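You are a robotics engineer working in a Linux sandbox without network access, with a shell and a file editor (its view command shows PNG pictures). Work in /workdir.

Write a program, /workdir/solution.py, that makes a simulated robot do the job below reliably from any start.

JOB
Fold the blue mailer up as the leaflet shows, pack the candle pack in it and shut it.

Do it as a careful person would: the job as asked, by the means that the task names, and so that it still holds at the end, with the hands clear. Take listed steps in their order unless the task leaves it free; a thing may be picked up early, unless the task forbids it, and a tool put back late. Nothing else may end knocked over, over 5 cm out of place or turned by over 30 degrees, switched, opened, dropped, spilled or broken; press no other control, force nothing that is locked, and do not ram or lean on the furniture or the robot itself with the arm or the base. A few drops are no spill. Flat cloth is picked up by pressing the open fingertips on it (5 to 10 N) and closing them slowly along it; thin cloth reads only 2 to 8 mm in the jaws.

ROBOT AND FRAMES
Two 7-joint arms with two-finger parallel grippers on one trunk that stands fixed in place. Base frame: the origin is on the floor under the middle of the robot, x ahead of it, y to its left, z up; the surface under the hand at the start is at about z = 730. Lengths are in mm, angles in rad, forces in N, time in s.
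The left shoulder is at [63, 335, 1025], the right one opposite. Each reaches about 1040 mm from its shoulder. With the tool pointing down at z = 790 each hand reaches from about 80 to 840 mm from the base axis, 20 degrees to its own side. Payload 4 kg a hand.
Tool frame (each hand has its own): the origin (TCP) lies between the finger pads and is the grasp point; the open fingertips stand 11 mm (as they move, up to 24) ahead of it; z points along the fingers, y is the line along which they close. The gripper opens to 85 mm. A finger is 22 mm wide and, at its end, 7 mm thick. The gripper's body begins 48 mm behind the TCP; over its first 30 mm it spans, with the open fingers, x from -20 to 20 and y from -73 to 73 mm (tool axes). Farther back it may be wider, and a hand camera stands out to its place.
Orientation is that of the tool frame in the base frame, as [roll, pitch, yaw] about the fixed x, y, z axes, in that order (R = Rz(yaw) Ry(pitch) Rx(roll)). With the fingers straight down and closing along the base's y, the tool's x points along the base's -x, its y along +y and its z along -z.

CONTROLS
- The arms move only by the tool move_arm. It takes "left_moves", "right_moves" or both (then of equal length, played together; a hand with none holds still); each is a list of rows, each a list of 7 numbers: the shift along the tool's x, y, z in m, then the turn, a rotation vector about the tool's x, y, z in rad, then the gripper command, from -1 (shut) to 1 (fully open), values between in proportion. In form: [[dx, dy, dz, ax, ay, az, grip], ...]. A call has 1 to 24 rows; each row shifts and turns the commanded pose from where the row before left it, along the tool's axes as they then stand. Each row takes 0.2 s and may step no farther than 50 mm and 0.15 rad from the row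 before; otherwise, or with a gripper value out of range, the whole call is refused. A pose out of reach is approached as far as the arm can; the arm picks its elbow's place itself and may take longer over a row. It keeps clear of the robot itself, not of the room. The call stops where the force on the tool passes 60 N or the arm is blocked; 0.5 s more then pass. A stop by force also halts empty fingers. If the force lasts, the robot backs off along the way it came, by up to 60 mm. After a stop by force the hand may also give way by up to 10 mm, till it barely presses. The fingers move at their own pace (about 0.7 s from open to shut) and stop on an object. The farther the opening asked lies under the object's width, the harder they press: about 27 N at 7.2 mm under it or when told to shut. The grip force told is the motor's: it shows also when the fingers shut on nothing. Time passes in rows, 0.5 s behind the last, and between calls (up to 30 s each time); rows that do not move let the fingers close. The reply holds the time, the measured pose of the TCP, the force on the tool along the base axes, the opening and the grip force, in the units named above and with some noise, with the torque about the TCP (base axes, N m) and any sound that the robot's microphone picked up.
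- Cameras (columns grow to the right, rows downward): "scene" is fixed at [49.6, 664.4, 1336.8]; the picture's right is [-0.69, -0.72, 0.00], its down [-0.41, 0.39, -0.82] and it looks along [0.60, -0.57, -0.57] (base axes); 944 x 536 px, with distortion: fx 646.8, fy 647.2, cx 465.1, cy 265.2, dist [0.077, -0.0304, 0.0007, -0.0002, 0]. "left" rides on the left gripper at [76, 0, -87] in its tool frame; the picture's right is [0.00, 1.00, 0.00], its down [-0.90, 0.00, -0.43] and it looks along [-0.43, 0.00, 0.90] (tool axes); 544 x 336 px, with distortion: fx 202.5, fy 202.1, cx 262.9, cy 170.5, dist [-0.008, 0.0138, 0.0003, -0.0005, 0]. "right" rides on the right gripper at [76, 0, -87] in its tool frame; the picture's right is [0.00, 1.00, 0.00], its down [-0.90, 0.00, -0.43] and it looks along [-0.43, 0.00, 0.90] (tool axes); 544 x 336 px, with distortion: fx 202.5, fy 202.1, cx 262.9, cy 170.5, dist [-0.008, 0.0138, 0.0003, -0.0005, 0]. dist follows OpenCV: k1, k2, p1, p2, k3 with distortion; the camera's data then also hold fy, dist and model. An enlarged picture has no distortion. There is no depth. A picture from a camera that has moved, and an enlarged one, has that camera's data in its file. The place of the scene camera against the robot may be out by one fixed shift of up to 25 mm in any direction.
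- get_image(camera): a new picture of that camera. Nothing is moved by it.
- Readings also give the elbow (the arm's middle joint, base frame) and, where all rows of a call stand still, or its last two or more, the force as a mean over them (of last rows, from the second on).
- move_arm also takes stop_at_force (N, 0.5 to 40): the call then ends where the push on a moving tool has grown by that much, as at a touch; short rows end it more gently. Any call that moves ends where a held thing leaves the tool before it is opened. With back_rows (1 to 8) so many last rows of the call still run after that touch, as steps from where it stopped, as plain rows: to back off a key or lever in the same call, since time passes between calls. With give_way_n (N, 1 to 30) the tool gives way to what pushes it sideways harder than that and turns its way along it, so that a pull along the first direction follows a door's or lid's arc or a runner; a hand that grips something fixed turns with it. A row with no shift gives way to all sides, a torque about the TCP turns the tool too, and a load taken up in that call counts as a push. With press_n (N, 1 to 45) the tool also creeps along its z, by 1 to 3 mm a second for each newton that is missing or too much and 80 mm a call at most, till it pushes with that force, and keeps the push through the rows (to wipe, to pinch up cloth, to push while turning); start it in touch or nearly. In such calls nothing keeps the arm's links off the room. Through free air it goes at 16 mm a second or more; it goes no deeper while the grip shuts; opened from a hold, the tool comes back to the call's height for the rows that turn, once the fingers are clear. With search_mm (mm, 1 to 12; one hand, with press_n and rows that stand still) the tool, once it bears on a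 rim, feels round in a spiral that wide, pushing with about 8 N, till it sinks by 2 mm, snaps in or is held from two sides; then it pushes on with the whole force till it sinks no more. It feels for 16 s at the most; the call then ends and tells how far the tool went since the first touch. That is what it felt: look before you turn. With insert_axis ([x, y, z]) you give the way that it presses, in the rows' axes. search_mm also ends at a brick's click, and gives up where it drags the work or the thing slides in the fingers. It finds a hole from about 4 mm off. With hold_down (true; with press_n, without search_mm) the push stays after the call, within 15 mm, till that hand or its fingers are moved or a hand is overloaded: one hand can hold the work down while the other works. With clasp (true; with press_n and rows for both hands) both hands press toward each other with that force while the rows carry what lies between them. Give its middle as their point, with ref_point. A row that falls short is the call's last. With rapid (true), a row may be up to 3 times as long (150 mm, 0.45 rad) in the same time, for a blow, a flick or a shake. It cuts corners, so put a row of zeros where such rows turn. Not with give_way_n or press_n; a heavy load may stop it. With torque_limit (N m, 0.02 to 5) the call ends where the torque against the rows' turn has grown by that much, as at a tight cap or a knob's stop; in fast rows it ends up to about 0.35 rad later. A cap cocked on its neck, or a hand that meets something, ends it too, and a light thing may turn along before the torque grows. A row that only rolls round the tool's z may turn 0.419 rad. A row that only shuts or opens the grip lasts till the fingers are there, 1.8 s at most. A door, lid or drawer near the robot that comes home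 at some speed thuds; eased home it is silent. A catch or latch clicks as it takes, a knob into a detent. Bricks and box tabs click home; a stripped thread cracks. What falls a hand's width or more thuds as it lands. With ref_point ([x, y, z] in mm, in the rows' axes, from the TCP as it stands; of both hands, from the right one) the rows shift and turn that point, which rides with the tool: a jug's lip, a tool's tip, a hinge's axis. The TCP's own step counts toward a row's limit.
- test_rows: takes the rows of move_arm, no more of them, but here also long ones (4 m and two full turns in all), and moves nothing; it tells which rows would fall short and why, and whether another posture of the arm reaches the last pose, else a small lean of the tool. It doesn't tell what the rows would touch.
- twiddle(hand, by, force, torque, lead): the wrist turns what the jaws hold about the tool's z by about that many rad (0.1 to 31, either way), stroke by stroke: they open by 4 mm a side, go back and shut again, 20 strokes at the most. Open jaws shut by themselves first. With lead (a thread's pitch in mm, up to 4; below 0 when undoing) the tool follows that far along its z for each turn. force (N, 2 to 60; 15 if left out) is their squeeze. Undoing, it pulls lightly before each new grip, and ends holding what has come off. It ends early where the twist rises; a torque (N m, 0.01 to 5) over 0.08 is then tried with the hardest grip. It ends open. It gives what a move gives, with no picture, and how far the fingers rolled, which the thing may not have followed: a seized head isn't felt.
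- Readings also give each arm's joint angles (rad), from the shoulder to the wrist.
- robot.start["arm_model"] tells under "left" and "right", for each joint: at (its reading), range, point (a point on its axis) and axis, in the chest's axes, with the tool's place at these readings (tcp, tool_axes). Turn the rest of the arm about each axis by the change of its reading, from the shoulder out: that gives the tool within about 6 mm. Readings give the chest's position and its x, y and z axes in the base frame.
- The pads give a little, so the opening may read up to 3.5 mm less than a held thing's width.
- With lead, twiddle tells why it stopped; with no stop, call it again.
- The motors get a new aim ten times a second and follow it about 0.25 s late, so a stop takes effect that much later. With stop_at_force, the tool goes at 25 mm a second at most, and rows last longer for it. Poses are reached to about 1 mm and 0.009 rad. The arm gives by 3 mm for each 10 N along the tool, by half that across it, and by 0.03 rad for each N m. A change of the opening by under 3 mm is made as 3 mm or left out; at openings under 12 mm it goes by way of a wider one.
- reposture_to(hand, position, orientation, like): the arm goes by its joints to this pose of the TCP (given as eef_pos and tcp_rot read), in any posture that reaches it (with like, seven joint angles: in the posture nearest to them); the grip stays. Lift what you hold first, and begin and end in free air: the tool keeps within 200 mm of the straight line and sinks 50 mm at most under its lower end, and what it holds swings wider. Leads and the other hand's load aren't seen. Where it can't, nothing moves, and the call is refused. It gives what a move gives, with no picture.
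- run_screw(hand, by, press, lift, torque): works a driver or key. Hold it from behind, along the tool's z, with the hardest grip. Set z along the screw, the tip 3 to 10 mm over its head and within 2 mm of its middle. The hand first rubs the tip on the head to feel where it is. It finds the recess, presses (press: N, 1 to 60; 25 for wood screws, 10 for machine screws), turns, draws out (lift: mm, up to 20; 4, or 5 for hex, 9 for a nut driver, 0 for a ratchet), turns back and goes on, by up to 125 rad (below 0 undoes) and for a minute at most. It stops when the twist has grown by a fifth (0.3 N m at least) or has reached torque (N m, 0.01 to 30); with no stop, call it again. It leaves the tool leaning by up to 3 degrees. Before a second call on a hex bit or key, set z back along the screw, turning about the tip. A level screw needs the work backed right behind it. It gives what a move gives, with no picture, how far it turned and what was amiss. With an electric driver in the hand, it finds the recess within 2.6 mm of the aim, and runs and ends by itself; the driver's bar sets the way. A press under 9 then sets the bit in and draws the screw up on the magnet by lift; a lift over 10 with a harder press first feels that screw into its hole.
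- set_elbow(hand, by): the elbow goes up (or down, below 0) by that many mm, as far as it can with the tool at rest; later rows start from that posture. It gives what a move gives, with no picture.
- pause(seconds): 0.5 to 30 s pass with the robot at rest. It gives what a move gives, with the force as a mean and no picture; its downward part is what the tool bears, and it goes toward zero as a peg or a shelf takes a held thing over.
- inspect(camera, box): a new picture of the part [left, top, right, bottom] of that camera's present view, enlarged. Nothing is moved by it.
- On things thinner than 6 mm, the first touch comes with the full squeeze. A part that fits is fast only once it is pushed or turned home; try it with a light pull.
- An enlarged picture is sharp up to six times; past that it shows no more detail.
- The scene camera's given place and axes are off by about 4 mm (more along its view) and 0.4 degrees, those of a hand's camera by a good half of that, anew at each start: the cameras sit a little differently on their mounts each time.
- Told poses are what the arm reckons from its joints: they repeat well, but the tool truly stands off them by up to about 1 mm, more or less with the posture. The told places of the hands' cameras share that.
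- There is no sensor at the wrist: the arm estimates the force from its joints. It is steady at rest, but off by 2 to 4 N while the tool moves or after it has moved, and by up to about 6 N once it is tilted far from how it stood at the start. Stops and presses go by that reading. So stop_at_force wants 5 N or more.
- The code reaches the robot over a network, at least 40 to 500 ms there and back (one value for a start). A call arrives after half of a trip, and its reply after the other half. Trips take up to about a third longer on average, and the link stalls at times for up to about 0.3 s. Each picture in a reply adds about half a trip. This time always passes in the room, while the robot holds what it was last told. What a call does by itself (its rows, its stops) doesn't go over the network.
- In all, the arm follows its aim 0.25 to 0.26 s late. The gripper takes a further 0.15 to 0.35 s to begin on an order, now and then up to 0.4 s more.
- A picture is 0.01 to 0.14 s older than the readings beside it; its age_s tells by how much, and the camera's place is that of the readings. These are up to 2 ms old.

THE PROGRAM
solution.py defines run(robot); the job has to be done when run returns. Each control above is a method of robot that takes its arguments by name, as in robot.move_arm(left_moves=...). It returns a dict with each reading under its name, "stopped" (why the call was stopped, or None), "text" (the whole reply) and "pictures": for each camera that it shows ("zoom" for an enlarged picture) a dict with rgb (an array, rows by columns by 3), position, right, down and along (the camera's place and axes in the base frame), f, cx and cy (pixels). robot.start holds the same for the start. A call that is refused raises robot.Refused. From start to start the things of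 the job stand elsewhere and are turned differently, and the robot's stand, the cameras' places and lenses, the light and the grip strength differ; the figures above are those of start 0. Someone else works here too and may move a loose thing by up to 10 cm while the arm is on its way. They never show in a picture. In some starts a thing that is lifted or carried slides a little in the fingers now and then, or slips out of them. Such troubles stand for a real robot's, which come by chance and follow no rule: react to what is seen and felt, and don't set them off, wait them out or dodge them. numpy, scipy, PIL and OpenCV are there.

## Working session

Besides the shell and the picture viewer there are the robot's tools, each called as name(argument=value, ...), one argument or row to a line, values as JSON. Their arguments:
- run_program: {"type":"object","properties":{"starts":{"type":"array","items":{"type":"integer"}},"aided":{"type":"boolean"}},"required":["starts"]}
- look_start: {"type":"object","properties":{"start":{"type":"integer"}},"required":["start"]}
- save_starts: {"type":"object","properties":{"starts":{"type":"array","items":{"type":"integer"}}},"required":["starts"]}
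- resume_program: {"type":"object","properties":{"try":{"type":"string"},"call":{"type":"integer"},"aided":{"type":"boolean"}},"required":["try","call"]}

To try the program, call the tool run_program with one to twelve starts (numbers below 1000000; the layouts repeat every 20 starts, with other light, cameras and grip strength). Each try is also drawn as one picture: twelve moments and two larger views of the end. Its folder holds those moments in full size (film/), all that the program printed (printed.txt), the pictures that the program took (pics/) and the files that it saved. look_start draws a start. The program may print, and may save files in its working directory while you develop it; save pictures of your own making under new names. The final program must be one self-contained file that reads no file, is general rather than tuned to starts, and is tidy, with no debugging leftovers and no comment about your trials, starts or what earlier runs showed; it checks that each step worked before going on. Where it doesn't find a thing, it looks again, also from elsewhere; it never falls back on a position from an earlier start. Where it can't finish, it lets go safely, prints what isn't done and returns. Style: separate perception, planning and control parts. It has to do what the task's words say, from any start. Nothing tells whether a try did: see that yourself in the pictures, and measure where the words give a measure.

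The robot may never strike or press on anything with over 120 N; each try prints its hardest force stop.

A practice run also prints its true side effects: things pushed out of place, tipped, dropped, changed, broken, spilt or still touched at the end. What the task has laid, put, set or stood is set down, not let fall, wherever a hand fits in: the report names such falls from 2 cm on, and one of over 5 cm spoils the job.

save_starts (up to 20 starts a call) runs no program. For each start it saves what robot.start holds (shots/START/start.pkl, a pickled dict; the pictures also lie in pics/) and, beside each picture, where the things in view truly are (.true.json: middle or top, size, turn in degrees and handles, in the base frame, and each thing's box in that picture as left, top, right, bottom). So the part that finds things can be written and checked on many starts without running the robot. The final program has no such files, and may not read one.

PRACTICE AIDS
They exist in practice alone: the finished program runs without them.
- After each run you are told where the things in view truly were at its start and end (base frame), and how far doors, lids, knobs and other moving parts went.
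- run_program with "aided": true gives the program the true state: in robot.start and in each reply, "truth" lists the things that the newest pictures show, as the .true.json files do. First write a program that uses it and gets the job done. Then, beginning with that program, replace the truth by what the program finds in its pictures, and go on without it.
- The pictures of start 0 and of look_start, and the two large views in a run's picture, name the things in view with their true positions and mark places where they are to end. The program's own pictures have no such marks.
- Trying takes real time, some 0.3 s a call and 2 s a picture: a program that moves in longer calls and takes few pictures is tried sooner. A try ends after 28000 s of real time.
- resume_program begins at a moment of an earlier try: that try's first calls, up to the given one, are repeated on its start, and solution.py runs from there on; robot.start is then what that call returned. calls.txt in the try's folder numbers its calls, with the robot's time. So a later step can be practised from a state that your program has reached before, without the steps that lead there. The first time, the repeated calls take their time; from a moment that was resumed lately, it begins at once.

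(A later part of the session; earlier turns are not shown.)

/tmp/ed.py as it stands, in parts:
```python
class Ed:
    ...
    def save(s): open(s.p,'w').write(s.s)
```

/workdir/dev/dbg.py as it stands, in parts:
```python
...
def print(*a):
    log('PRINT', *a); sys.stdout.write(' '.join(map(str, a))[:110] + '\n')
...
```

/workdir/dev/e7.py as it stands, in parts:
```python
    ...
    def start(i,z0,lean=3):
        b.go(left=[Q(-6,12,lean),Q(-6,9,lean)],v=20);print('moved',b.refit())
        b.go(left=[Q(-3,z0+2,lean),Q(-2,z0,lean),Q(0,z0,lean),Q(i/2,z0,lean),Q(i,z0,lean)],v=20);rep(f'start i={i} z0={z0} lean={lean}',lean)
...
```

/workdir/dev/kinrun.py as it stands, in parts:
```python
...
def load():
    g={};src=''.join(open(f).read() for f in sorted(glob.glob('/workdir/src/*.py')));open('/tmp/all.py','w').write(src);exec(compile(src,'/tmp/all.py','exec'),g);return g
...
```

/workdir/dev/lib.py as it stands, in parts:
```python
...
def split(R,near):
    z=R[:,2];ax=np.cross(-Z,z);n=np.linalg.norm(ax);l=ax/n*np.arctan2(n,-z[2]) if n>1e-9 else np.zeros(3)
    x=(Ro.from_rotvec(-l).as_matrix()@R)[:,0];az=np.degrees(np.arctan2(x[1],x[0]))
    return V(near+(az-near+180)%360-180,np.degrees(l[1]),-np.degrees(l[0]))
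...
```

View /workdir/runs/052_start74014/film.png

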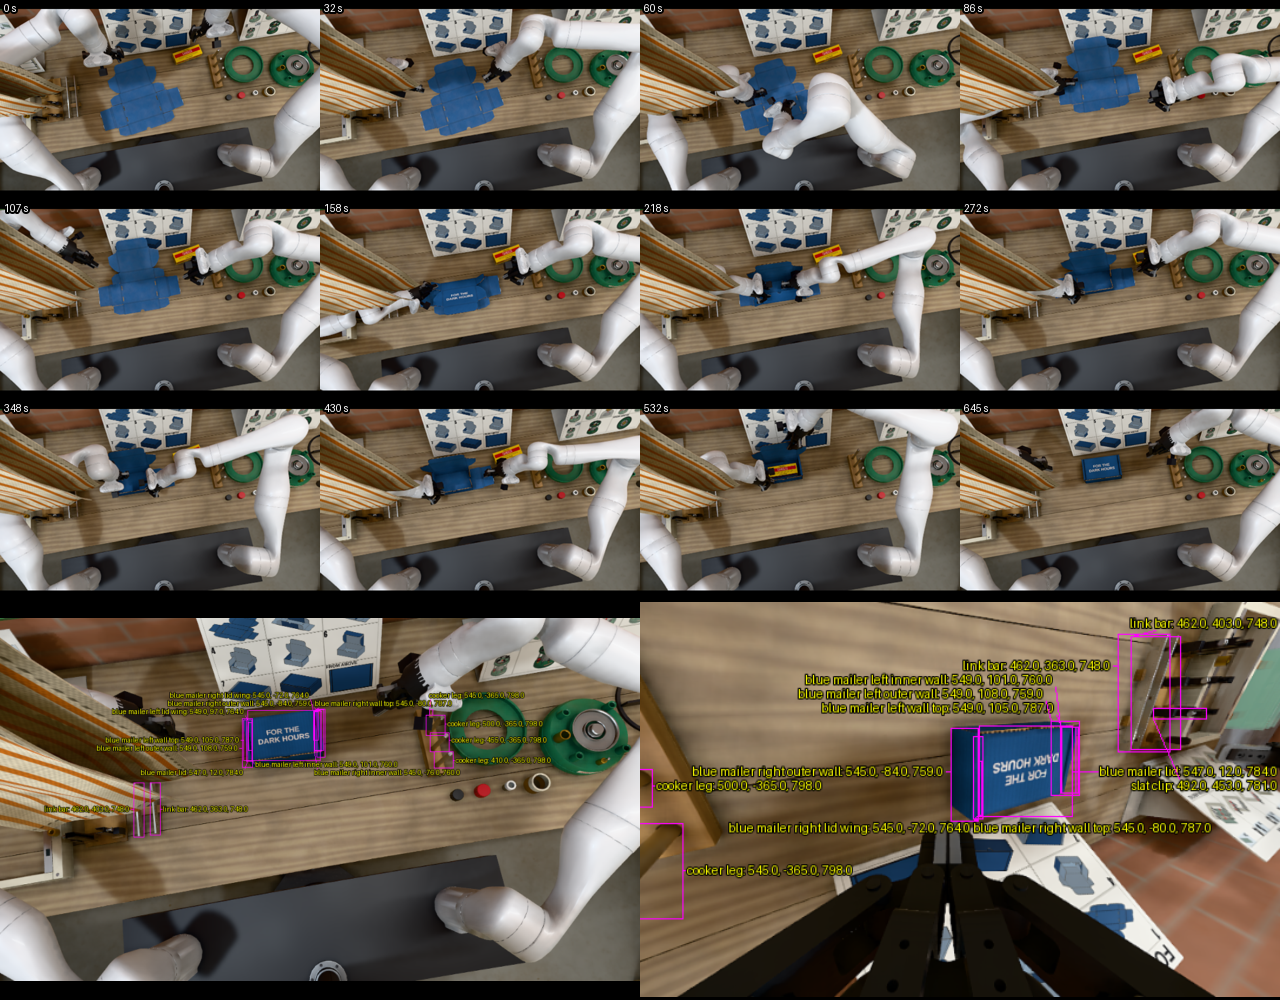

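```bash
cd /workdir; ls runs/052_start74014 runs/052_start74014/film; ls runs/052_start74014/pics | head -5; cat runs/052_start74014/printed.txt; cut -c1-200 runs/052_start74014/calls.txt | head -70; cat dev/dbg.py dev/spy_eyes.py
```

```text
runs/052_start74014:
calls.txt
film
film.png
pics
printed.txt
solution.py

runs/052_start74014/film:
00_0s.png
01_32s.png
02_60s.png
03_86s.png
04_107s.png
05_158s.png
06_218s.png
07_272s.png
08_348s.png
09_430s.png
10_532s.png
11_645s.png
000_left.json
000_left.png
000_right.json
000_right.png
000_scene.json
The mailer is folded, packed and shut.
1 11.2 s reposture_to
2 12.5 s set_elbow
3 19.9 s reposture_to
4 20.3 s get_image
5 20.9 s get_image
6 26.2 s move_arm
7 26.5 s get_image
8 27.1 s get_image
9 31.6 s move_arm
10 32.0 s get_image
11 32.6 s get_image
12 35.5 s move_arm
13 35.8 s get_image
14 36.4 s get_image
15 39.2 s move_arm
16 40.7 s set_elbow
17 41.1 s get_image
18 42.6 s move_arm
19 44.4 s move_arm
20 46.1 s set_elbow
21 46.5 s get_image
22 47.1 s get_image
23 54.0 s reposture_to
24 56.1 s set_elbow
25 59.5 s move_arm
26 59.9 s get_image
27 60.5 s get_image
28 62.6 s move_arm
29 63.0 s get_image
30 63.5 s get_image
31 66.0 s move_arm
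32 69.9 s move_arm
33 73.2 s move_arm
34 74.5 s move_arm
35 76.5 s move_arm
36 78.8 s move_arm
37 82.5 s move_arm
38 85.5 s move_arm
39 87.1 s set_elbow
40 89.6 s move_arm
41 91.0 s move_arm
42 96.3 s reposture_to
43 97.7 s set_elbow
44 99.2 s move_arm
45 100.6 s set_elbow
46 101.0 s get_image
47 101.5 s get_image
48 107.5 s reposture_to
49 109.1 s set_elbow
50 110.8 s move_arm
51 111.2 s get_image
52 111.8 s get_image
53 113.7 s move_arm
54 115.7 s move_arm
55 118.2 s move_arm
56 120.3 s set_elbow
57 125.2 s move_arm
58 127.1 s move_arm
59 158.0 s pause
60 161.4 s move_arm
61 163.5 s move_arm
62 165.6 s move_arm
63 166.0 s get_image
64 166.6 s get_image
65 171.8 s move_arm
66 173.4 s set_elbow
67 178.9 s reposture_to
68 179.3 s get_image
69 179.8 s get_image
70 182.4 s move_arm


# ================================================================ development only
np.set_printoptions(precision=1, suppress=True, linewidth=160)
import pickle, sys, traceback
_LOG = open('log.txt', 'w'); _PK = open('calls.pkl', 'wb'); _LK = open('looks.pkl', 'wb')
def log(*a):
    _LOG.write(' '.join(str(x) for x in a) + '\n'); _LOG.flush()
def print(*a):
    log('PRINT', *a); sys.stdout.write(' '.join(map(str, a))[:110] + '\n')
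TRUE_NAME = {'front': 'front wall', 'back': 'back wall', 'lid': 'lid', 'flap': 'tuck flap'}
for _s in HANDS: TRUE_NAME.update({f'{_s} {a}': f'{_s} {b}' for a, b in (('front ear',) * 2, ('back ear',) * 2, ('wing', 'lid wing'), ('outer', 'outer wall'), ('top', 'wall top'), ('inner', 'inner wall'))})
def where():
    f = sys._getframe(2)
    while f and (f.f_code.co_name in ('move', 'go', 'do', 'both', 'roll', 'pinch', 'bear', 'posture', 'stand_by', 'overview', 'set_elbow', 'swing', 'wait', 'look', 'confirm', 'views', 'mailer', 'pack', 'call', 'note_look', 'see_pack', 'close_in') or f.f_code.co_name[0] == '<'): f = f.f_back
    return f'{f.f_code.co_name}:{f.f_lineno}' if f else ''
class Spy:
    """wraps the robot: counts calls, logs poses and truth"""
    def __init__(s, robot, n=0):
        s._r = robot; s.start = robot.start; s.Refused = robot.Refused; s.n = n; s.T = {}; s.all = {}; s.job = None; s.fresh = {}
        s.last = robot.start; s.note(robot.start)
    def note(s, r):
        out = []
        for t in r.get('truth', []):
            s.all[t['name']] = t; s.fresh[t['name']] = t
            if ('mailer' in t['name'] or 'candle' in t['name']) and 'inside' not in t['name']:
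                k = ''.join(w[0] if t['name'] != 'blue mailer lid' else w for w in t['name'].replace('blue mailer ', '').split())
                if 'now' in t:
                    v = round(t['now'])
                    if s.T.get(k, 0) != v: out.append(f'{k}={v}')
                else:
                    f = s.job.box if s.job else Frame(0, 0, 0)
                    v = (*t['centre'], t['yaw'], t['tilt'])
                    if s.T.get(k) != v: out.append(f"{k}=({','.join(str(round(x)) for x in f.local(t['centre']))}|{wrap(t['yaw'] - f.yaw):.0f},{t['tilt']:.0f})")
                s.T[k] = v
        return '-> ' + ' '.join(sorted(out)) if out else ''
    def __getattr__(s, name):
        fn = getattr(s._r, name)
        def call(**kw):
            try: r = fn(**kw)
            except s.Refused as e: log('REFUSED', name, e); raise
            s.n += 1
            if name == 'test_rows': return r
            pickle.dump((name, kw, {k: v for k, v in r.items() if k != 'pictures'}), _PK); _PK.flush()
            s.last = {**s.last, **r}; ms = []; f = s.job.box; g = lambda v: ','.join('%.0f' % x for x in v)
            for h in HANDS:
                if h + '_moves' in kw or kw.get('hand') == h:
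                    R = Rotation.from_euler('xyz', r[h + '_tcp_rot']).as_matrix(); w = min(max(r[h + '_opening'], 0), 85)
                    m = vec(SIGN[h], 1, 1)
                    ms.append(f"{h[0].upper()}({g(m * f.local(np.array(r[h + '_eef_pos']) + R[:, 2] * tip_ahead(w)))}) F({g(m * (np.array(r[h + '_ft_force']) @ rot(Z, f.yaw)))})" + (f' w{w:.1f}' if w > .4 else '') + ' q[' + g([*np.degrees(r[h + '_joint angles']), r[h + '_elbow'][2]]) + ']')
            extra = [l[:200] for l in r['text'].split('\n') if not l.startswith(('time', 'left_', 'right_', 'chest', 'left joints', 'right joints'))] if name not in ('get_image', 'inspect') else []
            n = s.note(r)
            if name not in ('get_image', 'inspect') or n: log(f'[{s.n}] {where()} {name[:4] if name != "move_arm" else ""} t={r.get("time", 0):.0f}', *ms, *extra, n)
            return r
        return call
    def true_frame(s):
        M = {'back wall': (0, 56.5), 'front wall': (0, -56.5), 'left outer wall': (-95.6, 0), 'right outer wall': (95.6, 0)}
        T = s.fresh; flat = lambda n: abs(s.all.get('blue mailer ' + n, {}).get('now', 99)) < 2
        for n, k in (('left', -1), ('right', 1)):
            if flat(n + ' outer wall'): M.update({n + ' wall top': (k * 151, 0), n + ' inner wall': (k * 157.6, 0)})
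            if flat('front wall'): M[n + ' front ear'] = (k * 92.4, -84.8)
            if flat('back wall'): M.update({n + ' back ear': (k * 92.4, 84.8), n + ' lid wing': (k * 84.6, 164.8), 'lid': (0, 111.6), 'tuck flap': (0, 221.2)})
        b = T.get('blue mailer') or s.all['blue mailer']; A = [(0, 0)]; B = [b['centre'][:2]]
        for n, p in M.items():
            if 'blue mailer ' + n in T: A.append(p); B.append(T['blue mailer ' + n]['pivot'][:2])
        A = np.array(A, float); B = np.array(B, float); a = A - A.mean(0); c = B - B.mean(0)
        th = np.degrees(np.arctan2((a[:, 0] * c[:, 1] - a[:, 1] * c[:, 0]).sum(), (a * c).sum())) if len(A) > 2 else b['yaw']
        return Frame(*(B.mean(0) - rot(Z, th)[:2, :2] @ A.mean(0)), th)
    def true_folds(s):
        return {k: s.fresh['blue mailer ' + n]['now'] for k, n in TRUE_NAME.items() if 'blue mailer ' + n in s.fresh}
    def note_look(s, kind, pics, **k):
        aided = 'blue mailer' in s.all
        pickle.dump(dict(kind=kind, at=where(), pics=pics, box=tuple(s.true_frame()) if aided else None, folds=s.true_folds(), pack=s.fresh.get('candle pack'), openings=[s.last[h + '_opening'] for h in HANDS], **k), _LK); _LK.flush()

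import time
_short = lambda n: ''.join(w[0] for w in n.split()) if ' ' in n else n
class Eyes(Eyes):
    def views(s, hands=HANDS):
        s.robot.fresh = {}; views = []
        for h in hands:
            views += super().views([h]); views[-1].name = f'{s.robot.n:03d}_{h}'
        return views
    def mailer(s, views, box, folds, doubtful=()):
        r = s.robot; t = time.process_time()
        r.note_look('mailer', [v.name for v in views], expected=(box and tuple(box), dict(folds)), doubtful=doubtful, mounts=s.mounts)
        try: new, seen = super().mailer(views, box, folds, doubtful)
        except Failed: log('   look FAILED', where()); raise
        q = s.card.agreement(views, s.card.state(new, CARD / 2, seen, s.mounts)); err = ''
        if 'blue mailer' in r.all:
            T = r.true_frame(); err = f'err{np.r_[T.local((new.x, new.y, 0))[:2], wrap(new.yaw - T.yaw)]} ' + ' '.join(f'{_short(n)}{seen[n]:.0f}/{v:.0f}' for n, v in r.true_folds().items() if abs(seen[n] - v) > 7)
        log('   look', where(), np.array(new), 'moved', box and np.r_[box.local((new.x, new.y, 0))[:2], wrap(new.yaw - box.yaw)], f'q{q:.2f} {time.process_time() - t:.1f}s', *(f'{_short(n)}={seen[n]:.0f}' for n in doubtful), err)
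        return new, seen
    def calibrate(s, views, blank):
        s.robot.note_look('calibrate', [v.name for v in views]); super().calibrate(views, blank); log('   mounts', s.mounts)
    def table_span(s, views, box):
        span = super().table_span(views, box); log('   span', np.array(span)); return span
    def pack(s, view, span, bottom=0):
        r = s.robot; r.note_look('pack', [view.name], bottom=bottom, span=span, mounts=s.mounts); got = clear = super().pack(view, span, bottom); t = r.all.get('candle pack')
        log('   pack', where(), got and np.array(got), 'clear' if clear else 'UNCLEAR', got and t and f"err{vec(got.x - t['centre'][0], got.y - t['centre'][1], (got.yaw - t['yaw'] + 90) % 180 - 90)}")
        return got
```

```bash
cd /workdir && python3 - <<'E'
from PIL import Image
ims=[Image.open(f'runs/052_start74014/film/{n}') for n in ('00_0s.png','01_32s.png','04_107s.png','11_645s.png')]
w,h=ims[0].size; print(w,h)
S=Image.new('RGB',(2*w,2*h))
for i,m in enumerate(ims): S.paste(m.resize((w,h)),((i%2)*w,(i//2)*h))
S.save('/tmp/a.jpg',quality=85)
E
cat dev/kinrun.py | head -80; ls dev
```

```text
640 400
"""runs the job on the kinematic fake for the 20 layouts"""
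import sys,types,glob,inspect; sys.path.insert(0,'/workdir/dev')
from fake import *
import fake
np.set_printoptions(precision=0,suppress=True,linewidth=170)
L=pickle.load(open('/workdir/dev/layouts.pkl','rb'))
def load():
    g={};src=''.join(open(f).read() for f in sorted(glob.glob('/workdir/src/*.py')));open('/tmp/all.py','w').write(src);exec(compile(src,'/tmp/all.py','exec'),g);return g
def set_elbow(s,hand,by):
    q=s.q[hand];x,R,J,P=fkj(hand,q);goal=P[3][2]+by/1000
    for i in range(150):
        _,_,J,P=fkj(hand,q);n=np.linalg.svd(J)[2][-1];d=(fkj(hand,q+1e-3*n)[3][3][2]-P[3][2])*1e3;e=goal-P[3][2]
        if abs(e)<.002 or abs(d)<.02: break
        q=step(hand,q+n*np.clip(e/d,-.08,.08),x,R,np.ones(7),it=2)
    s.q[hand]=q;s.t+=2;s.post=getattr(s,'post',[])+[np.r_[np.degrees(q[:6]),np.degrees(q[6])-s.az,by]];return s.read()
Fake.set_elbow=set_elbow
_rp=Fake.reposture_to
def reposture_to(s,**k):
    s.az=np.degrees(k['like'][6])+60;return _rp(s,**k)
Fake.reposture_to=reposture_to
_mv=Fake.move_arm
def move_arm(s,**k):
    fr=([f for f in inspect.stack(0) if f.filename=="/tmp/all.py" and f.function not in('move','go','do','both','roll','pinch','bear','run','posture','stand_by','overview')] or inspect.stack(0))[0]
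    s.tag=f'{fr.function}:{fr.lineno}';r=_mv(s,**k);r['text']='click';return r
Fake.move_arm=move_arm
def make(g,n):
    F=g['Frame'];m,p,leg=L[n]
    class Eyes:
        def __init__(s,r): s.inside=False
        def views(s,hands=(0,1)): return list(hands)
        def calibrate(s,*a): pass
        def table_span(s,*a): return leg[0]-212,leg[0]+242
        def pack(s,view,span,z=0): return F(*p) if z==0 else j.box
        def mailer(s,views,box,folds,*a): return box or F(*m),folds
    g['Eyes']=Eyes;f=Fake(n);f.leg=leg;j=g['Job'](f);j.require=lambda *a:None;j.arms.bear=lambda *a:None
    return f,j
def faults(f):
    out={}
    for tag,h,T,gap in f.rec:
        sg=1 if h=='left' else -1;m=np.abs(T).max(0)
        for k,v in (('q6-',5-T[:,5].min()),('q6+',m[5]-110),('q5',m[4]-140),('q7',m[6]-165),('q4+',m[3]-140),('q4-',22-T[:,3].min()),('q2',m[1]-112),('elz',870-T[:,9].min()),('elhi',T[:,9].max()-(1290 if h=='left' else 1500)),('leg',35-T[:,14].min()),('leaf',25-T[:,15].min()),('elzR',(980-T[:,9].min())*(h=='right')),('ely',40-(sg*T[:,8]).min()),('miss',m[10]-1),('gap',100-gap)):
            if v>0: out[tag,h[0],k]=max(out.get((tag,h[0],k),0),v)
    return out
if __name__=='__main__':
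    import collections
    g=load();A=collections.defaultdict(list)
    for n in map(int,sys.argv[1:]) if sys.argv[1:] else range(20):
        f,j=make(g,n);j.run();print(n,'t=%.0f'%f.t,'calls',len(f.rec),end=' ')
        for k,v in faults(f).items(): A[k].append(f'{n}:{v:.0f}')
    for k,v in sorted(A.items(),key=lambda t:int(t[0][0].split(':')[1])): print(*k,' '.join(v))
c1.py
ctl.py
dbg.py
e1.py
e2.py
e3.py
e4.py
e5.py
e6.py
e7.py
ed.py
fake.py
kin.py
kinrun.py
last.sh
layouts.pkl
lib.py
looks.py
m1.py
m2.py
m3.py
m3_ok.py
mk.sh
model.py
moves.py
off.py
ov.py
p1.py
p10.py
p11.py
p12.py
p13.py
p14.py
p15.py
p2.py
p3.py
p4.py
p5.py
p6.py
p7.py
p8.py
p9.py
pe.py
place.py
reach.py
scan.py
sheet.py
smoke.py
spy_eyes.py
t1.py
t2.py
t3.py
true_eyes.py
unused.py
```

View /tmp/a.jpg

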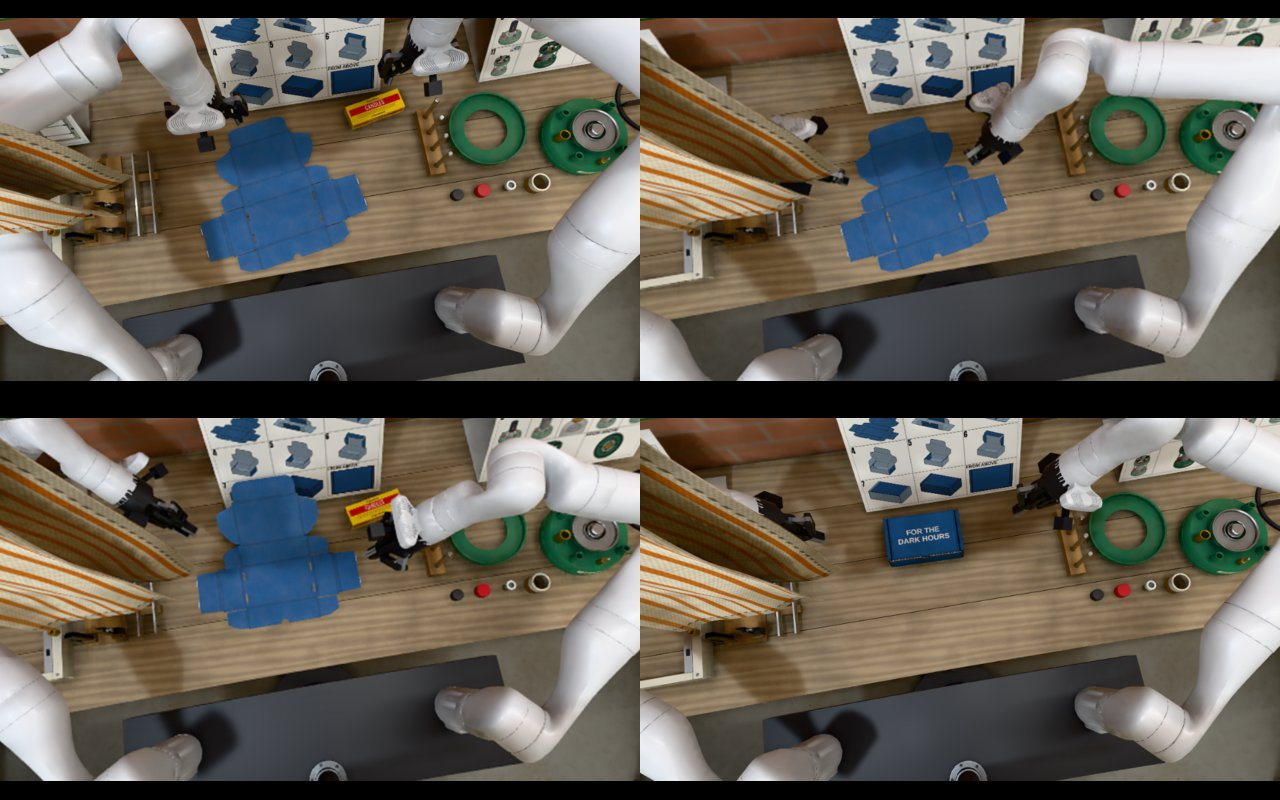

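save_starts(
  starts=[74014,41011],
)

```text
shots/74014: start.pkl, pics/000_scene.true.json, pics/000_right.true.json, pics/000_left.true.json
shots/41011: start.pkl, pics/000_scene.true.json, pics/000_right.true.json, pics/000_left.true.json
```

```bash
cd /workdir && python3 - <<'E'
import pickle,glob,numpy as np
np.set_printoptions(precision=0,suppress=True,linewidth=170)
L=pickle.load(open('dev/layouts.pkl','rb'))
for f in sorted(glob.glob('shots/*/start.pkl'),key=lambda f:(int(f.split('/')[1])%20,int(f.split('/')[1]))):
    n=int(f.split('/')[1]); s=pickle.load(open(f,'rb')); leg=L[n%20][2]
    print(n,n%20,'leg',leg,'towel x',leg[0]-135,'y',leg[1]+624,leg[1]+811,'| L',np.array(s['left_eef_pos']),'el',np.array(s['left_elbow']),np.degrees(s['left_joint angles']),'| Rel',np.array(s['right_elbow']),np.degrees(s['right_joint angles']))
E
cat dev/fake.py dev/kin.py
```

```text
0 0 leg (510.0, -215.0) towel x 375.0 y 409.0 596.0 | L [549. 303. 974.] el [ 263.  209. 1373.] [  33.   33.   50.   85.  -26.   74. -161.] | Rel [ 280. -351. 1383.] [ -4.  32. -41.  79.  21.  76. 142.]
1 1 leg (410.0, -315.0) towel x 275.0 y 309.0 496.0 | L [ 502.  209. 1012.] el [ 197.  185. 1395.] [  49.   28.   53.   87.  -23.   77. -174.] | Rel [ 272. -395. 1383.] [-15.  32. -52.  85.  26.  75. 141.]
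2 2 leg (460.0, -365.0) towel x 325.0 y 259.0 446.0 | L [373.  45. 983.] el [ 174.  251. 1422.] [ 37.  19.  -7.  95.   3.  66. 135.] | Rel [ 253. -275. 1395.] [  18.   28.   61.   80.  -24.   86. -139.]
3 3 leg (460.0, -315.0) towel x 325.0 y 309.0 496.0 | L [349. 140. 999.] el [ 137.  332. 1439.] [  3.  11. -35. 106.   7.  65. 139.] | Rel [ 248. -454. 1380.] [-31.  33. -70.  86.  31.  83. 140.]
4 4 leg (510.0, -315.0) towel x 375.0 y 309.0 496.0 | L [ 503.  206. 1064.] el [ 192.  158. 1385.] [  55.   30.   67.   79.  -28.   89. -170.] | Rel [ 275. -361. 1385.] [ -6.  32. -43.  80.  21.  77. 143.]
24 4 leg (510.0, -315.0) towel x 375.0 y 309.0 496.0 | L [ 346.  150. 1069.] el [  98.  332. 1444.] [  7.   6. -28.  97.   3.  78. 145.] | Rel [ 257. -421. 1386.] [-23.  32. -63.  78.  28.  86. 141.]
44 4 leg (510.0, -315.0) towel x 375.0 y 309.0 496.0 | L [ 338.  166. 1018.] el [ 100.  335. 1444.] [  2.   6. -31. 107.   3.  68. 146.] | Rel [ 208. -332. 1419.] [  2.  21. -37.  85.  13.  78. 141.]
64 4 leg (510.0, -315.0) towel x 375.0 y 309.0 496.0 | L [ 324.  192. 1038.] el [  62.  335. 1446.] [ 24.   0.  -3. 108.   0.  72. 153.] | Rel [ 299. -350. 1370.] [ -3.  35. -42.  81.  24.  73. 139.]
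84 4 leg (510.0, -315.0) towel x 375.0 y 309.0 496.0 | L [ 428.  168. 1072.] el [ 140.  283. 1435.] [ 34.  12.  13.  88.  -3.  80. 160.] | Rel [ 264. -370. 1391.] [ -9.  30. -46.  77.  21.  82. 144.]
104 4 leg (510.0, -315.0) towel x 375.0 y 309.0 496.0 | L [ 346.  148. 1002.] el [ 128.  335. 1440.] [  2.  10. -36. 107.   6.  66. 141.] | Rel [ 255. -391. 1393.] [-15.  30. -52.  79.  23.  82. 144.]
124 4 leg (510.0, -315.0) towel x 375.0 y 309.0 496.0 | L [ 340.  162. 1063.] el [  86.  334. 1445.] [  5.   4. -28. 100.   2.  77. 147.] | Rel [ 288. -333. 1379.] [  1.  33. -39.  72.  21.  81. 141.]
5 5 leg (460.0, -365.0) towel x 325.0 y 259.0 446.0 | L [422. 182. 942.] el [ 198.  322. 1422.] [  6.  19. -21. 105.   8.  57. 149.] | Rel [ 268. -487. 1355.] [-35.  39. -61.  86.  35.  76. 151.]
6 6 leg (460.0, -265.0) towel x 325.0 y 359.0 546.0 | L [ 323.  193. 1013.] el [  70.  334. 1445.] [ 12.   1. -16. 112.   0.  67. 152.] | Rel [ 265. -365. 1391.] [ -8.  30. -45.  76.  21.  82. 144.]
7 7 leg (560.0, -165.0) towel x 425.0 y 459.0 646.0 | L [502. 404. 986.] el [ 270.  205. 1368.] [  33.   35.   70.   92.  -33.   77. -138.] | Rel [ 211. -300. 1416.] [ 14.  22. -26.  79.   9.  82. 141.]
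8 8 leg (460.0, -215.0) towel x 325.0 y 409.0 596.0 | L [535. 392. 942.] el [ 291.  225. 1360.] [  26.   36.   56.   91.  -32.   70. -144.] | Rel [ 297. -355. 1372.] [ -5.  35. -42.  83.  24.  71. 140.]
9 9 leg (510.0, -215.0) towel x 375.0 y 409.0 596.0 | L [ 304.  222. 1048.] el [  62.  404. 1439.] [ 85. -11.  52. 112.   9.  75. 144.] | Rel [ 294. -321. 1375.] [  4.  34. -35.  76.  19.  75. 142.]
10 10 leg (510.0, -365.0) towel x 375.0 y 259.0 446.0 | L [ 342.  156. 1072.] el [  91.  334. 1444.] [  4.   5. -29.  98.   2.  78. 146.] | Rel [ 262. -424. 1382.] [-23.  33. -62.  84.  29.  80. 140.]
11 11 leg (510.0, -215.0) towel x 375.0 y 409.0 596.0 | L [479. 256. 994.] el [ 204.  355. 1419.] [ -8.  21. -24.  93.   9.  68. 162.] | Rel [ 215. -322. 1416.] [  5.  22. -35.  83.  13.  78. 139.]
41011 11 leg (510.0, -215.0) towel x 375.0 y 409.0 596.0 | L [ 302.  224. 1035.] el [  45.  377. 1443.] [ 64.  -7.  36. 114.   4.  72. 151.] | Rel [ 303. -285. 1366.] [ 12.  36. -29.  70.  17.  78. 141.]
12 12 leg (510.0, -215.0) towel x 375.0 y 409.0 596.0 | L [460. 289. 965.] el [ 222.  458. 1392.] [-36.  30. -62. 100.  28.  68. 146.] | Rel [ 272. -351. 1388.] [ -4.  31. -40.  78.  20.  78. 144.]
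13 13 leg (460.0, -265.0) towel x 325.0 y 359.0 546.0 | L [569. 422. 974.] el [ 351.  195. 1297.] [  27.   49.   78.   79.  -47.   88. -133.] | Rel [ 220. -308. 1413.] [ 10.  23. -31.  81.  12.  80. 139.]
14 14 leg (410.0, -365.0) towel x 275.0 y 259.0 446.0 | L [ 419.  626. 1044.] el [ 168.  446. 1414.] [ -45.   22.   -8.   79.    3.   79. -143.] | Rel [ 278. -217. 1367.] [  29.   35.   53.   80.  -28.   79. -156.]
74014 14 leg (410.0, -365.0) towel x 275.0 y 259.0 446.0 | L [525. 141. 973.] el [ 387.  424. 1272.] [162. -55.  94.  82.  55.  91. 117.] | Rel [ 307. -447. 1345.] [-23.  41. -56.  79.  34.  78. 147.]
15 15 leg (560.0, -265.0) towel x 425.0 y 359.0 546.0 | L [489. 236. 993.] el [ 194.  181. 1395.] [  50.   28.   58.   93.  -24.   73. -169.] | Rel [ 294. -353. 1374.] [ -4.  34. -43.  81.  24.  74. 140.]
35 15 leg (560.0, -265.0) towel x 425.0 y 359.0 546.0 | L [596. 382. 969.] el [ 322.  535. 1283.] [-36.  53. -73.  71.  50.  88. 152.] | Rel [ 307. -321. 1365.] [  4.  36. -37.  77.  22.  74. 139.]
55 15 leg (560.0, -265.0) towel x 425.0 y 359.0 546.0 | L [ 413.  203. 1012.] el [ 166.  364. 1431.] [-14.  16. -43.  99.  12.  69. 148.] | Rel [ 293. -357. 1375.] [ -5.  34. -43.  82.  24.  73. 140.]
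75 15 leg (560.0, -265.0) towel x 425.0 y 359.0 546.0 | L [ 325.  189. 1047.] el [  61.  335. 1446.] [ 21.   0.  -6. 107.   0.  74. 152.] | Rel [ 284. -368. 1379.] [ -8.  33. -44.  85.  23.  72. 142.]
95 15 leg (560.0, -265.0) towel x 425.0 y 359.0 546.0 | L [405. 219. 996.] el [ 156.  362. 1433.] [-14.  14. -40. 103.  10.  66. 151.] | Rel [ 305. -298. 1365.] [  9.  36. -30.  75.  18.  73. 141.]
115 15 leg (560.0, -265.0) towel x 425.0 y 359.0 546.0 | L [413. 202. 969.] el [ 208.  399. 1413.] [-22.  23. -57. 104.  22.  64. 138.] | Rel [ 286. -307. 1379.] [  7.  33. -31.  71.  17.  81. 143.]
135 15 leg (560.0, -265.0) towel x 425.0 y 359.0 546.0 | L [ 387.  250. 1069.] el [ 188.  493. 1391.] [-48.  30. -96.  97.  30.  87. 130.] | Rel [ 273. -370. 1386.] [ -9.  32. -47.  77.  23.  81. 142.]
155 15 leg (560.0, -265.0) towel x 425.0 y 359.0 546.0 | L [ 496.  221. 1055.] el [ 196.  293. 1421.] [ 17.  19.   5.  81.  -2.  80. 168.] | Rel [ 264. -392. 1388.] [-15.  31. -51.  82.  24.  79. 143.]
175 15 leg (560.0, -265.0) towel x 425.0 y 359.0 546.0 | L [515. 358. 978.] el [ 273.  560. 1306.] [-45.  49. -83.  88.  49.  86. 141.] | Rel [ 290. -365. 1376.] [ -7.  34. -43.  85.  24.  70. 141.]
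16 16 leg (460.0, -265.0) towel x 325.0 y 359.0 546.0 | L [ 479.  406. 1048.] el [ 331.  138. 1283.] [-146.  -51.  -75.   85.  -51.  104. -118.] | Rel [ 217. -317. 1415.] [  7.  22. -33.  83.  12.  78. 139.]
17 17 leg (460.0, -315.0) towel x 325.0 y 309.0 496.0 | L [ 487.  240. 1071.] el [ 246.   61. 1289.] [-126.  -50.  -76.   80.  -51.  108. -142.] | Rel [ 334. -434. 1327.] [-19.  45. -58.  75.  37.  79. 143.]
18 18 leg (410.0, -265.0) towel x 275.0 y 359.0 546.0 | L [342. 701. 987.] el [ 154.  475. 1408.] [ -55.   24.   -4.   87.    2.   69. -128.] | Rel [ 279. -364. 1382.] [ -7.  32. -46.  77.  23.  80. 141.]
19 19 leg (510.0, -215.0) towel x 375.0 y 409.0 596.0 | L [547. 454. 942.] el [ 312.  274. 1357.] [  14.   37.   49.   85.  -29.   71. -141.] | Rel [ 218. -289. 1413.] [ 17.  23. -23.  80.   9.  78. 140.]
"""kinematic stand-in for the robot"""
import sys; sys.path.insert(0,'/workdir/dev')
from ctl import *
from scipy.optimize import least_squares
CH=np.array([0,0,1025.])
def segdist(a,b,c,d):
    p=a+(b-a)*np.linspace(0,1,8)[:,None];q=c+(d-c)*np.linspace(0,1,8)[:,None];return np.linalg.norm(p[:,None]-q,axis=2).min()
class Fake:
    class Refused(Exception): pass
    def __init__(s,start=0):
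        st=pickle.load(open(f'/workdir/shots/{start}/start.pkl','rb'));s.q={h:np.array(st[h+'_joint angles']) for h in('left','right')};s.w={'left':85,'right':85}
        s.t=0;s.tag='';s.job=None;s.rec=[];s.start=dict(st,**s.read());s.trace=[]
    def read(s):
        r=dict(stopped=None,text='',time=s.t)
        for h,q in s.q.items():
            x,R,_,P=fkj(h,q);r.update({h+'_eef_pos':x*1000+CH,h+'_tcp_rot':Ro.from_matrix(R).as_euler('xyz'),h+'_ft_force':[0,0,0],h+'_torque':[0,0,0],h+'_opening':max(s.w[h],3.3),h+'_joint angles':q.copy(),h+'_elbow':P[3]*1000+CH})
        return r
    def move_arm(s,left_moves=None,right_moves=None,**k):
        M={h:m for h,m in(('left',left_moves),('right',right_moves)) if m};n=len(next(iter(M.values())));T={h:[] for h in M};gap=1e9
        for i in range(n):
            for h,m in M.items():
                r=np.array(m[i]);assert np.linalg.norm(r[:3])<=.0501 and (np.linalg.norm(r[3:6])<=.1501 or np.linalg.norm(r[3:5])<1e-6),r
                x,R,_,_=fkj(h,s.q[h]);want=x+R@r[:3];s.q[h]=play(h,s.q[h],[r]);s.w[h]=(r[6]+1)*42.5;x,_,_,P=fkj(h,s.q[h]);T[h].append(np.r_[np.degrees(s.q[h]),P[3]*1000+CH,1000*np.linalg.norm(x-want),P[5]*1000+CH,*s.room(h)])
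            A=[np.vstack([P[[1,3,5]],x-.1*R[:,2]]) for x,R,_,P in(fkj(h,s.q[h]) for h in('left','right'))]
            gap=min(gap,1000*min(segdist(*A[0][i:i+2],*A[1][j:j+2]) for i in range(3) for j in range(3)))
        s.t+=.2*n+.6
        for h in M: s.rec.append((s.tag,h,np.array(T[h]),gap))
        return s.read()
    def room(s,h):
        x,R,_,P=fkj(h,s.q[h]);x=x*1000+CH;P=P*1000+CH;lx,ly=s.leg;w=s.w[h]/2
        B=[(P[3]+(P[5]-P[3])*k,48) for k in np.linspace(0,1,5)]+[(x-R[:,2]*d,46) for d in(110,160,210,260)]+[(x+R@v,r) for v,r in(((0,w+10,-45),22),((0,-w-10,-45),22),((0,w,15),10),((0,-w,15),10),((80,30,-95),22),((80,-30,-95),22))]
        C=np.array([b[0] for b in B]);r=np.array([b[1] for b in B])
        leg=(np.linalg.norm(C-np.clip(C,(lx-6,ly-6,730),(lx+141,ly+6,861)),axis=1)-r).min()
        t=np.clip((C[:,0]-lx-242)*.454+(C[:,2]-730)*.891,0,304);leaf=(np.hypot(C[:,0]-lx-242-t*.454,C[:,2]-730-t*.891)*np.sign(lx+242+t*.454-C[:,0]+1e3*(t==304))-r).min()
        return leg,leaf
    def pause(s,seconds): s.t+=seconds;return s.read()
    def reposture_to(s,hand,position,orientation,like):
        like=np.array(like);R=Ro.from_euler('xyz',orientation).as_matrix();p=(np.array(position)-CH)/1000
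        def f(q):
            x,B,_,_=fkj(hand,q);return np.r_[1000*(x-p),300*logrot(B@R.T),.5*(q-like)]
        s.q[hand]=least_squares(f,like).x;s.t+=8;return s.read()
def report(f,every=False):
    for tag,h,T,gap in f.rec:
        sg=1 if h=='left' else -1;m=np.abs(T).max(0);why=[]
        if T[:,5].min()<8: why.append('q6min %.0f'%T[:,5].min())
        if m[5]>108: why.append('q6 %.0f'%m[5])
        if m[4]>140: why.append('q5 %.0f'%m[4])
        if m[6]>160: why.append('q7 %.0f'%m[6])
        if m[3]>138: why.append('q4 %.0f'%m[3])
        if T[:,3].min()<25: why.append('q4min %.0f'%T[:,3].min())
        if m[1]>110: why.append('q2 %.0f'%m[1])
        if T[:,9].min()<900: why.append('elbow z %.0f'%T[:,9].min())
        if (sg*T[:,8]).min()<60: why.append('elbow y %.0f'%(sg*T[:,8]).min())
        if m[10]>1: why.append('miss %.0f'%m[10])
        if gap<105: why.append('gap %.0f'%gap)
        if why or every: print(f'  {tag:12s}{h[0]}',T[-1,:7].round().astype(int),*why)
import pickle,numpy as np
from scipy.spatial.transform import Rotation as Ro
from scipy.optimize import least_squares
_st=pickle.load(open('/workdir/shots/0/start.pkl','rb'))
M=_st['arm_model'];CH=np.array([0,0,1025.])
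def fk(h,q,pts=False):
    m=M[h];R=np.eye(3);t=np.zeros(3);P=[]
    for i in range(7):
        p=np.array(m['point'][i]);Ri=Ro.from_rotvec(np.array(m['axis'][i])/np.linalg.norm(m['axis'][i])*(q[i]-m['at'][i])).as_matrix()
        P.append(R@p+t+CH);t=t+R@(p-Ri@p);R=R@Ri
    o=(R@np.array(m['tcp'])+t+CH,R@np.array(m['tool_axes']).T)
    return (*o,np.array(P)) if pts else o
def ik(h,p,R,q0,w=0.3):
    lo,hi=np.array(M[h]['range']).T;q0=np.clip(q0,lo+1e-3,hi-1e-3)
    def f(q):
        a,b=fk(h,q);return np.r_[a-p,200*Ro.from_matrix(b@R.T).as_rotvec(),w*(q-q0)]
    r=least_squares(f,q0,bounds=(lo,hi));return r.x,np.linalg.norm(r.fun[:6])
```

```bash
cd /workdir && python3 - <<'E'
import pickle,glob,json,numpy as np
np.set_printoptions(precision=0,suppress=True,linewidth=170)
s=pickle.load(open('shots/74014/start.pkl','rb'))
for h in ('left','right'):
    m=s['arm_model'][h]; print(h,np.degrees(m['range']).tolist()); print(np.array(m['point']))
names={}
for f in glob.glob('shots/*/pics/*.true.json'):
    d=json.load(open(f)); d=d if isinstance(d,list) else d.get('things',d)
    for t in d:
        if 'mailer' in t['name']: continue
        names.setdefault(t['name'],(f,t))
for n,(f,t) in names.items(): print(n,f.split('/')[1],{k:v for k,v in t.items() if k in('centre','size','yaw','top')})
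E
cat dev/ctl.py | head -70
```

```text
left [[-175.00021824019274, 175.00021824019274], [-125.99972168501448, 125.99972168501448], [-175.00021824019274, 175.00021824019274], [2.000195662801704, 145.00014808714283], [-175.00021824019274, 175.00021824019274], [-117.00027359689463, 117.00027359689463], [-175.00021824019274, 175.00021824019274]]
[[  60.  330. -128.]
 [  62.  325.    0.]
 [ 227.  372.  121.]
 [ 387.  424.  248.]
 [ 478.  236.  256.]
 [ 525.  141.  258.]
 [ 525.  141.   91.]]
right [[-175.00021824019274, 175.00021824019274], [-125.99972168501448, 125.99972168501448], [-175.00021824019274, 175.00021824019274], [2.000195662801704, 145.00014808714283], [-175.00021824019274, 175.00021824019274], [-117.00027359689463, 117.00027359689463], [-175.00021824019274, 175.00021824019274]]
[[  60. -330. -128.]
 [  58. -335.    0.]
 [ 182. -396.  158.]
 [ 307. -447.  320.]
 [ 475. -330.  280.]
 [ 562. -274.  257.]
 [ 562. -274.   90.]]
candle pack 3 {'centre': [496.0, -152.0, 748.0], 'size': [150.0, 55.0, 36.0], 'yaw': 175.0}
cooker leg 3 {'centre': [505.0, -315.0, 798.0], 'size': [12.0, 12.0, 125.0], 'yaw': -90.0}
wick knob 84 {'centre': [427.0, -355.0, 739.0], 'size': [30.0, 30.0, 19.0], 'yaw': 90.0}
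filler cap 75 {'centre': [477.0, -370.0, 741.0], 'size': [34.0, 34.0, 23.0], 'yaw': 90.0}
link bar 175 {'centre': [612.0, 463.0, 748.0], 'size': [4.0, 216.0, 24.0], 'yaw': -90.0}
slat clip 175 {'centre': [522.0, 553.0, 781.0], 'size': [33.0, 16.0, 90.0], 'yaw': -90.0}
cooker top 17 {'centre': [537.0, -467.0, 744.0], 'size': [198.0, 198.0, 28.0], 'yaw': -90.0}
louvre handle 13 {'centre': [604.0, 593.0, 776.0], 'size': [18.0, 18.0, 79.0], 'yaw': 90.0}
louvre frame 14 {'centre': [437.0, 725.0, 761.0], 'size': [300.0, 306.0, 62.0], 'yaw': -90.0}
box leaflet 74014 {'centre': [745.0, -58.0, 863.0], 'size': [420.0, 193.0, 265.0], 'yaw': -90.0}
"""model of the arm's own inverse kinematics"""
import numpy as np, pickle, sys
sys.path.insert(0,'/workdir/dev')
import kin
from scipy.spatial.transform import Rotation as Ro
def rod(a,t):
    K=np.array([[0,-a[2],a[1]],[a[2],0,-a[0]],[-a[1],a[0],0]]);return np.eye(3)+np.sin(t)*K+(1-np.cos(t))*K@K
MM={h:dict(p=np.array(m['point'])/1000,a=np.array(m['axis'])/np.linalg.norm(m['axis'],axis=1)[:,None],at=np.array(m['at']),tcp=np.array(m['tcp'])/1000,R=np.array(m['tool_axes']).T,rng=np.array(m['range'])) for h,m in kin.M.items() if h in('left','right')}
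def fkj(h,q):
    m=MM[h];R=np.eye(3);t=np.zeros(3);P=[];A=[]
    for i in range(7):
        p=m['p'][i];Ri=rod(m['a'][i],q[i]-m['at'][i]);P.append(R@p+t);A.append(R@m['a'][i]);t=t+R@(p-Ri@p);R=R@Ri
    x=R@m['tcp']+t;P=np.array(P);A=np.array(A)
    return x,R@m['R'],np.vstack([np.cross(A,x-P).T,A.T]),P
def logrot(R):
    v=np.array([R[2,1]-R[1,2],R[0,2]-R[2,0],R[1,0]-R[0,1]])/2;s=np.linalg.norm(v);return v*(np.arctan2(s,(np.trace(R)-1)/2)/s if s>1e-9 else 1)
def step(h,q,x,R,W,rest=None,k=0,it=3):
    for i in range(it):
        a,B,J,_=fkj(h,q);e=np.r_[x-a,logrot(R@B.T)]
        Jp=(W[:,None]*J.T)@np.linalg.inv((J*W)@J.T+1e-6*np.eye(6));q=q+Jp@e
        if i==0 and k: q=q+(np.eye(7)-Jp@J)@(k*(rest-q))
    return q
def play(h,q,rows,W=np.ones(7),rest=None,k=0,sub=2):
    x,R,_,_=fkj(h,q)
    for r in rows:
        r=np.array(r);x1=x+R@r[:3]
        for s in range(1,sub+1): q=step(h,q,x+(x1-x)*s/sub,R@Ro.from_rotvec(r[3:6]*s/sub).as_matrix(),W,rest,k,2)
        x=x1;R=R@Ro.from_rotvec(r[3:6]).as_matrix()
    return q
def calls(run):
    f=open(f'/workdir/runs/{run}/calls.pkl','rb');out=[]
    while 1:
        try: out.append(pickle.load(f))
        except EOFError: return out
```

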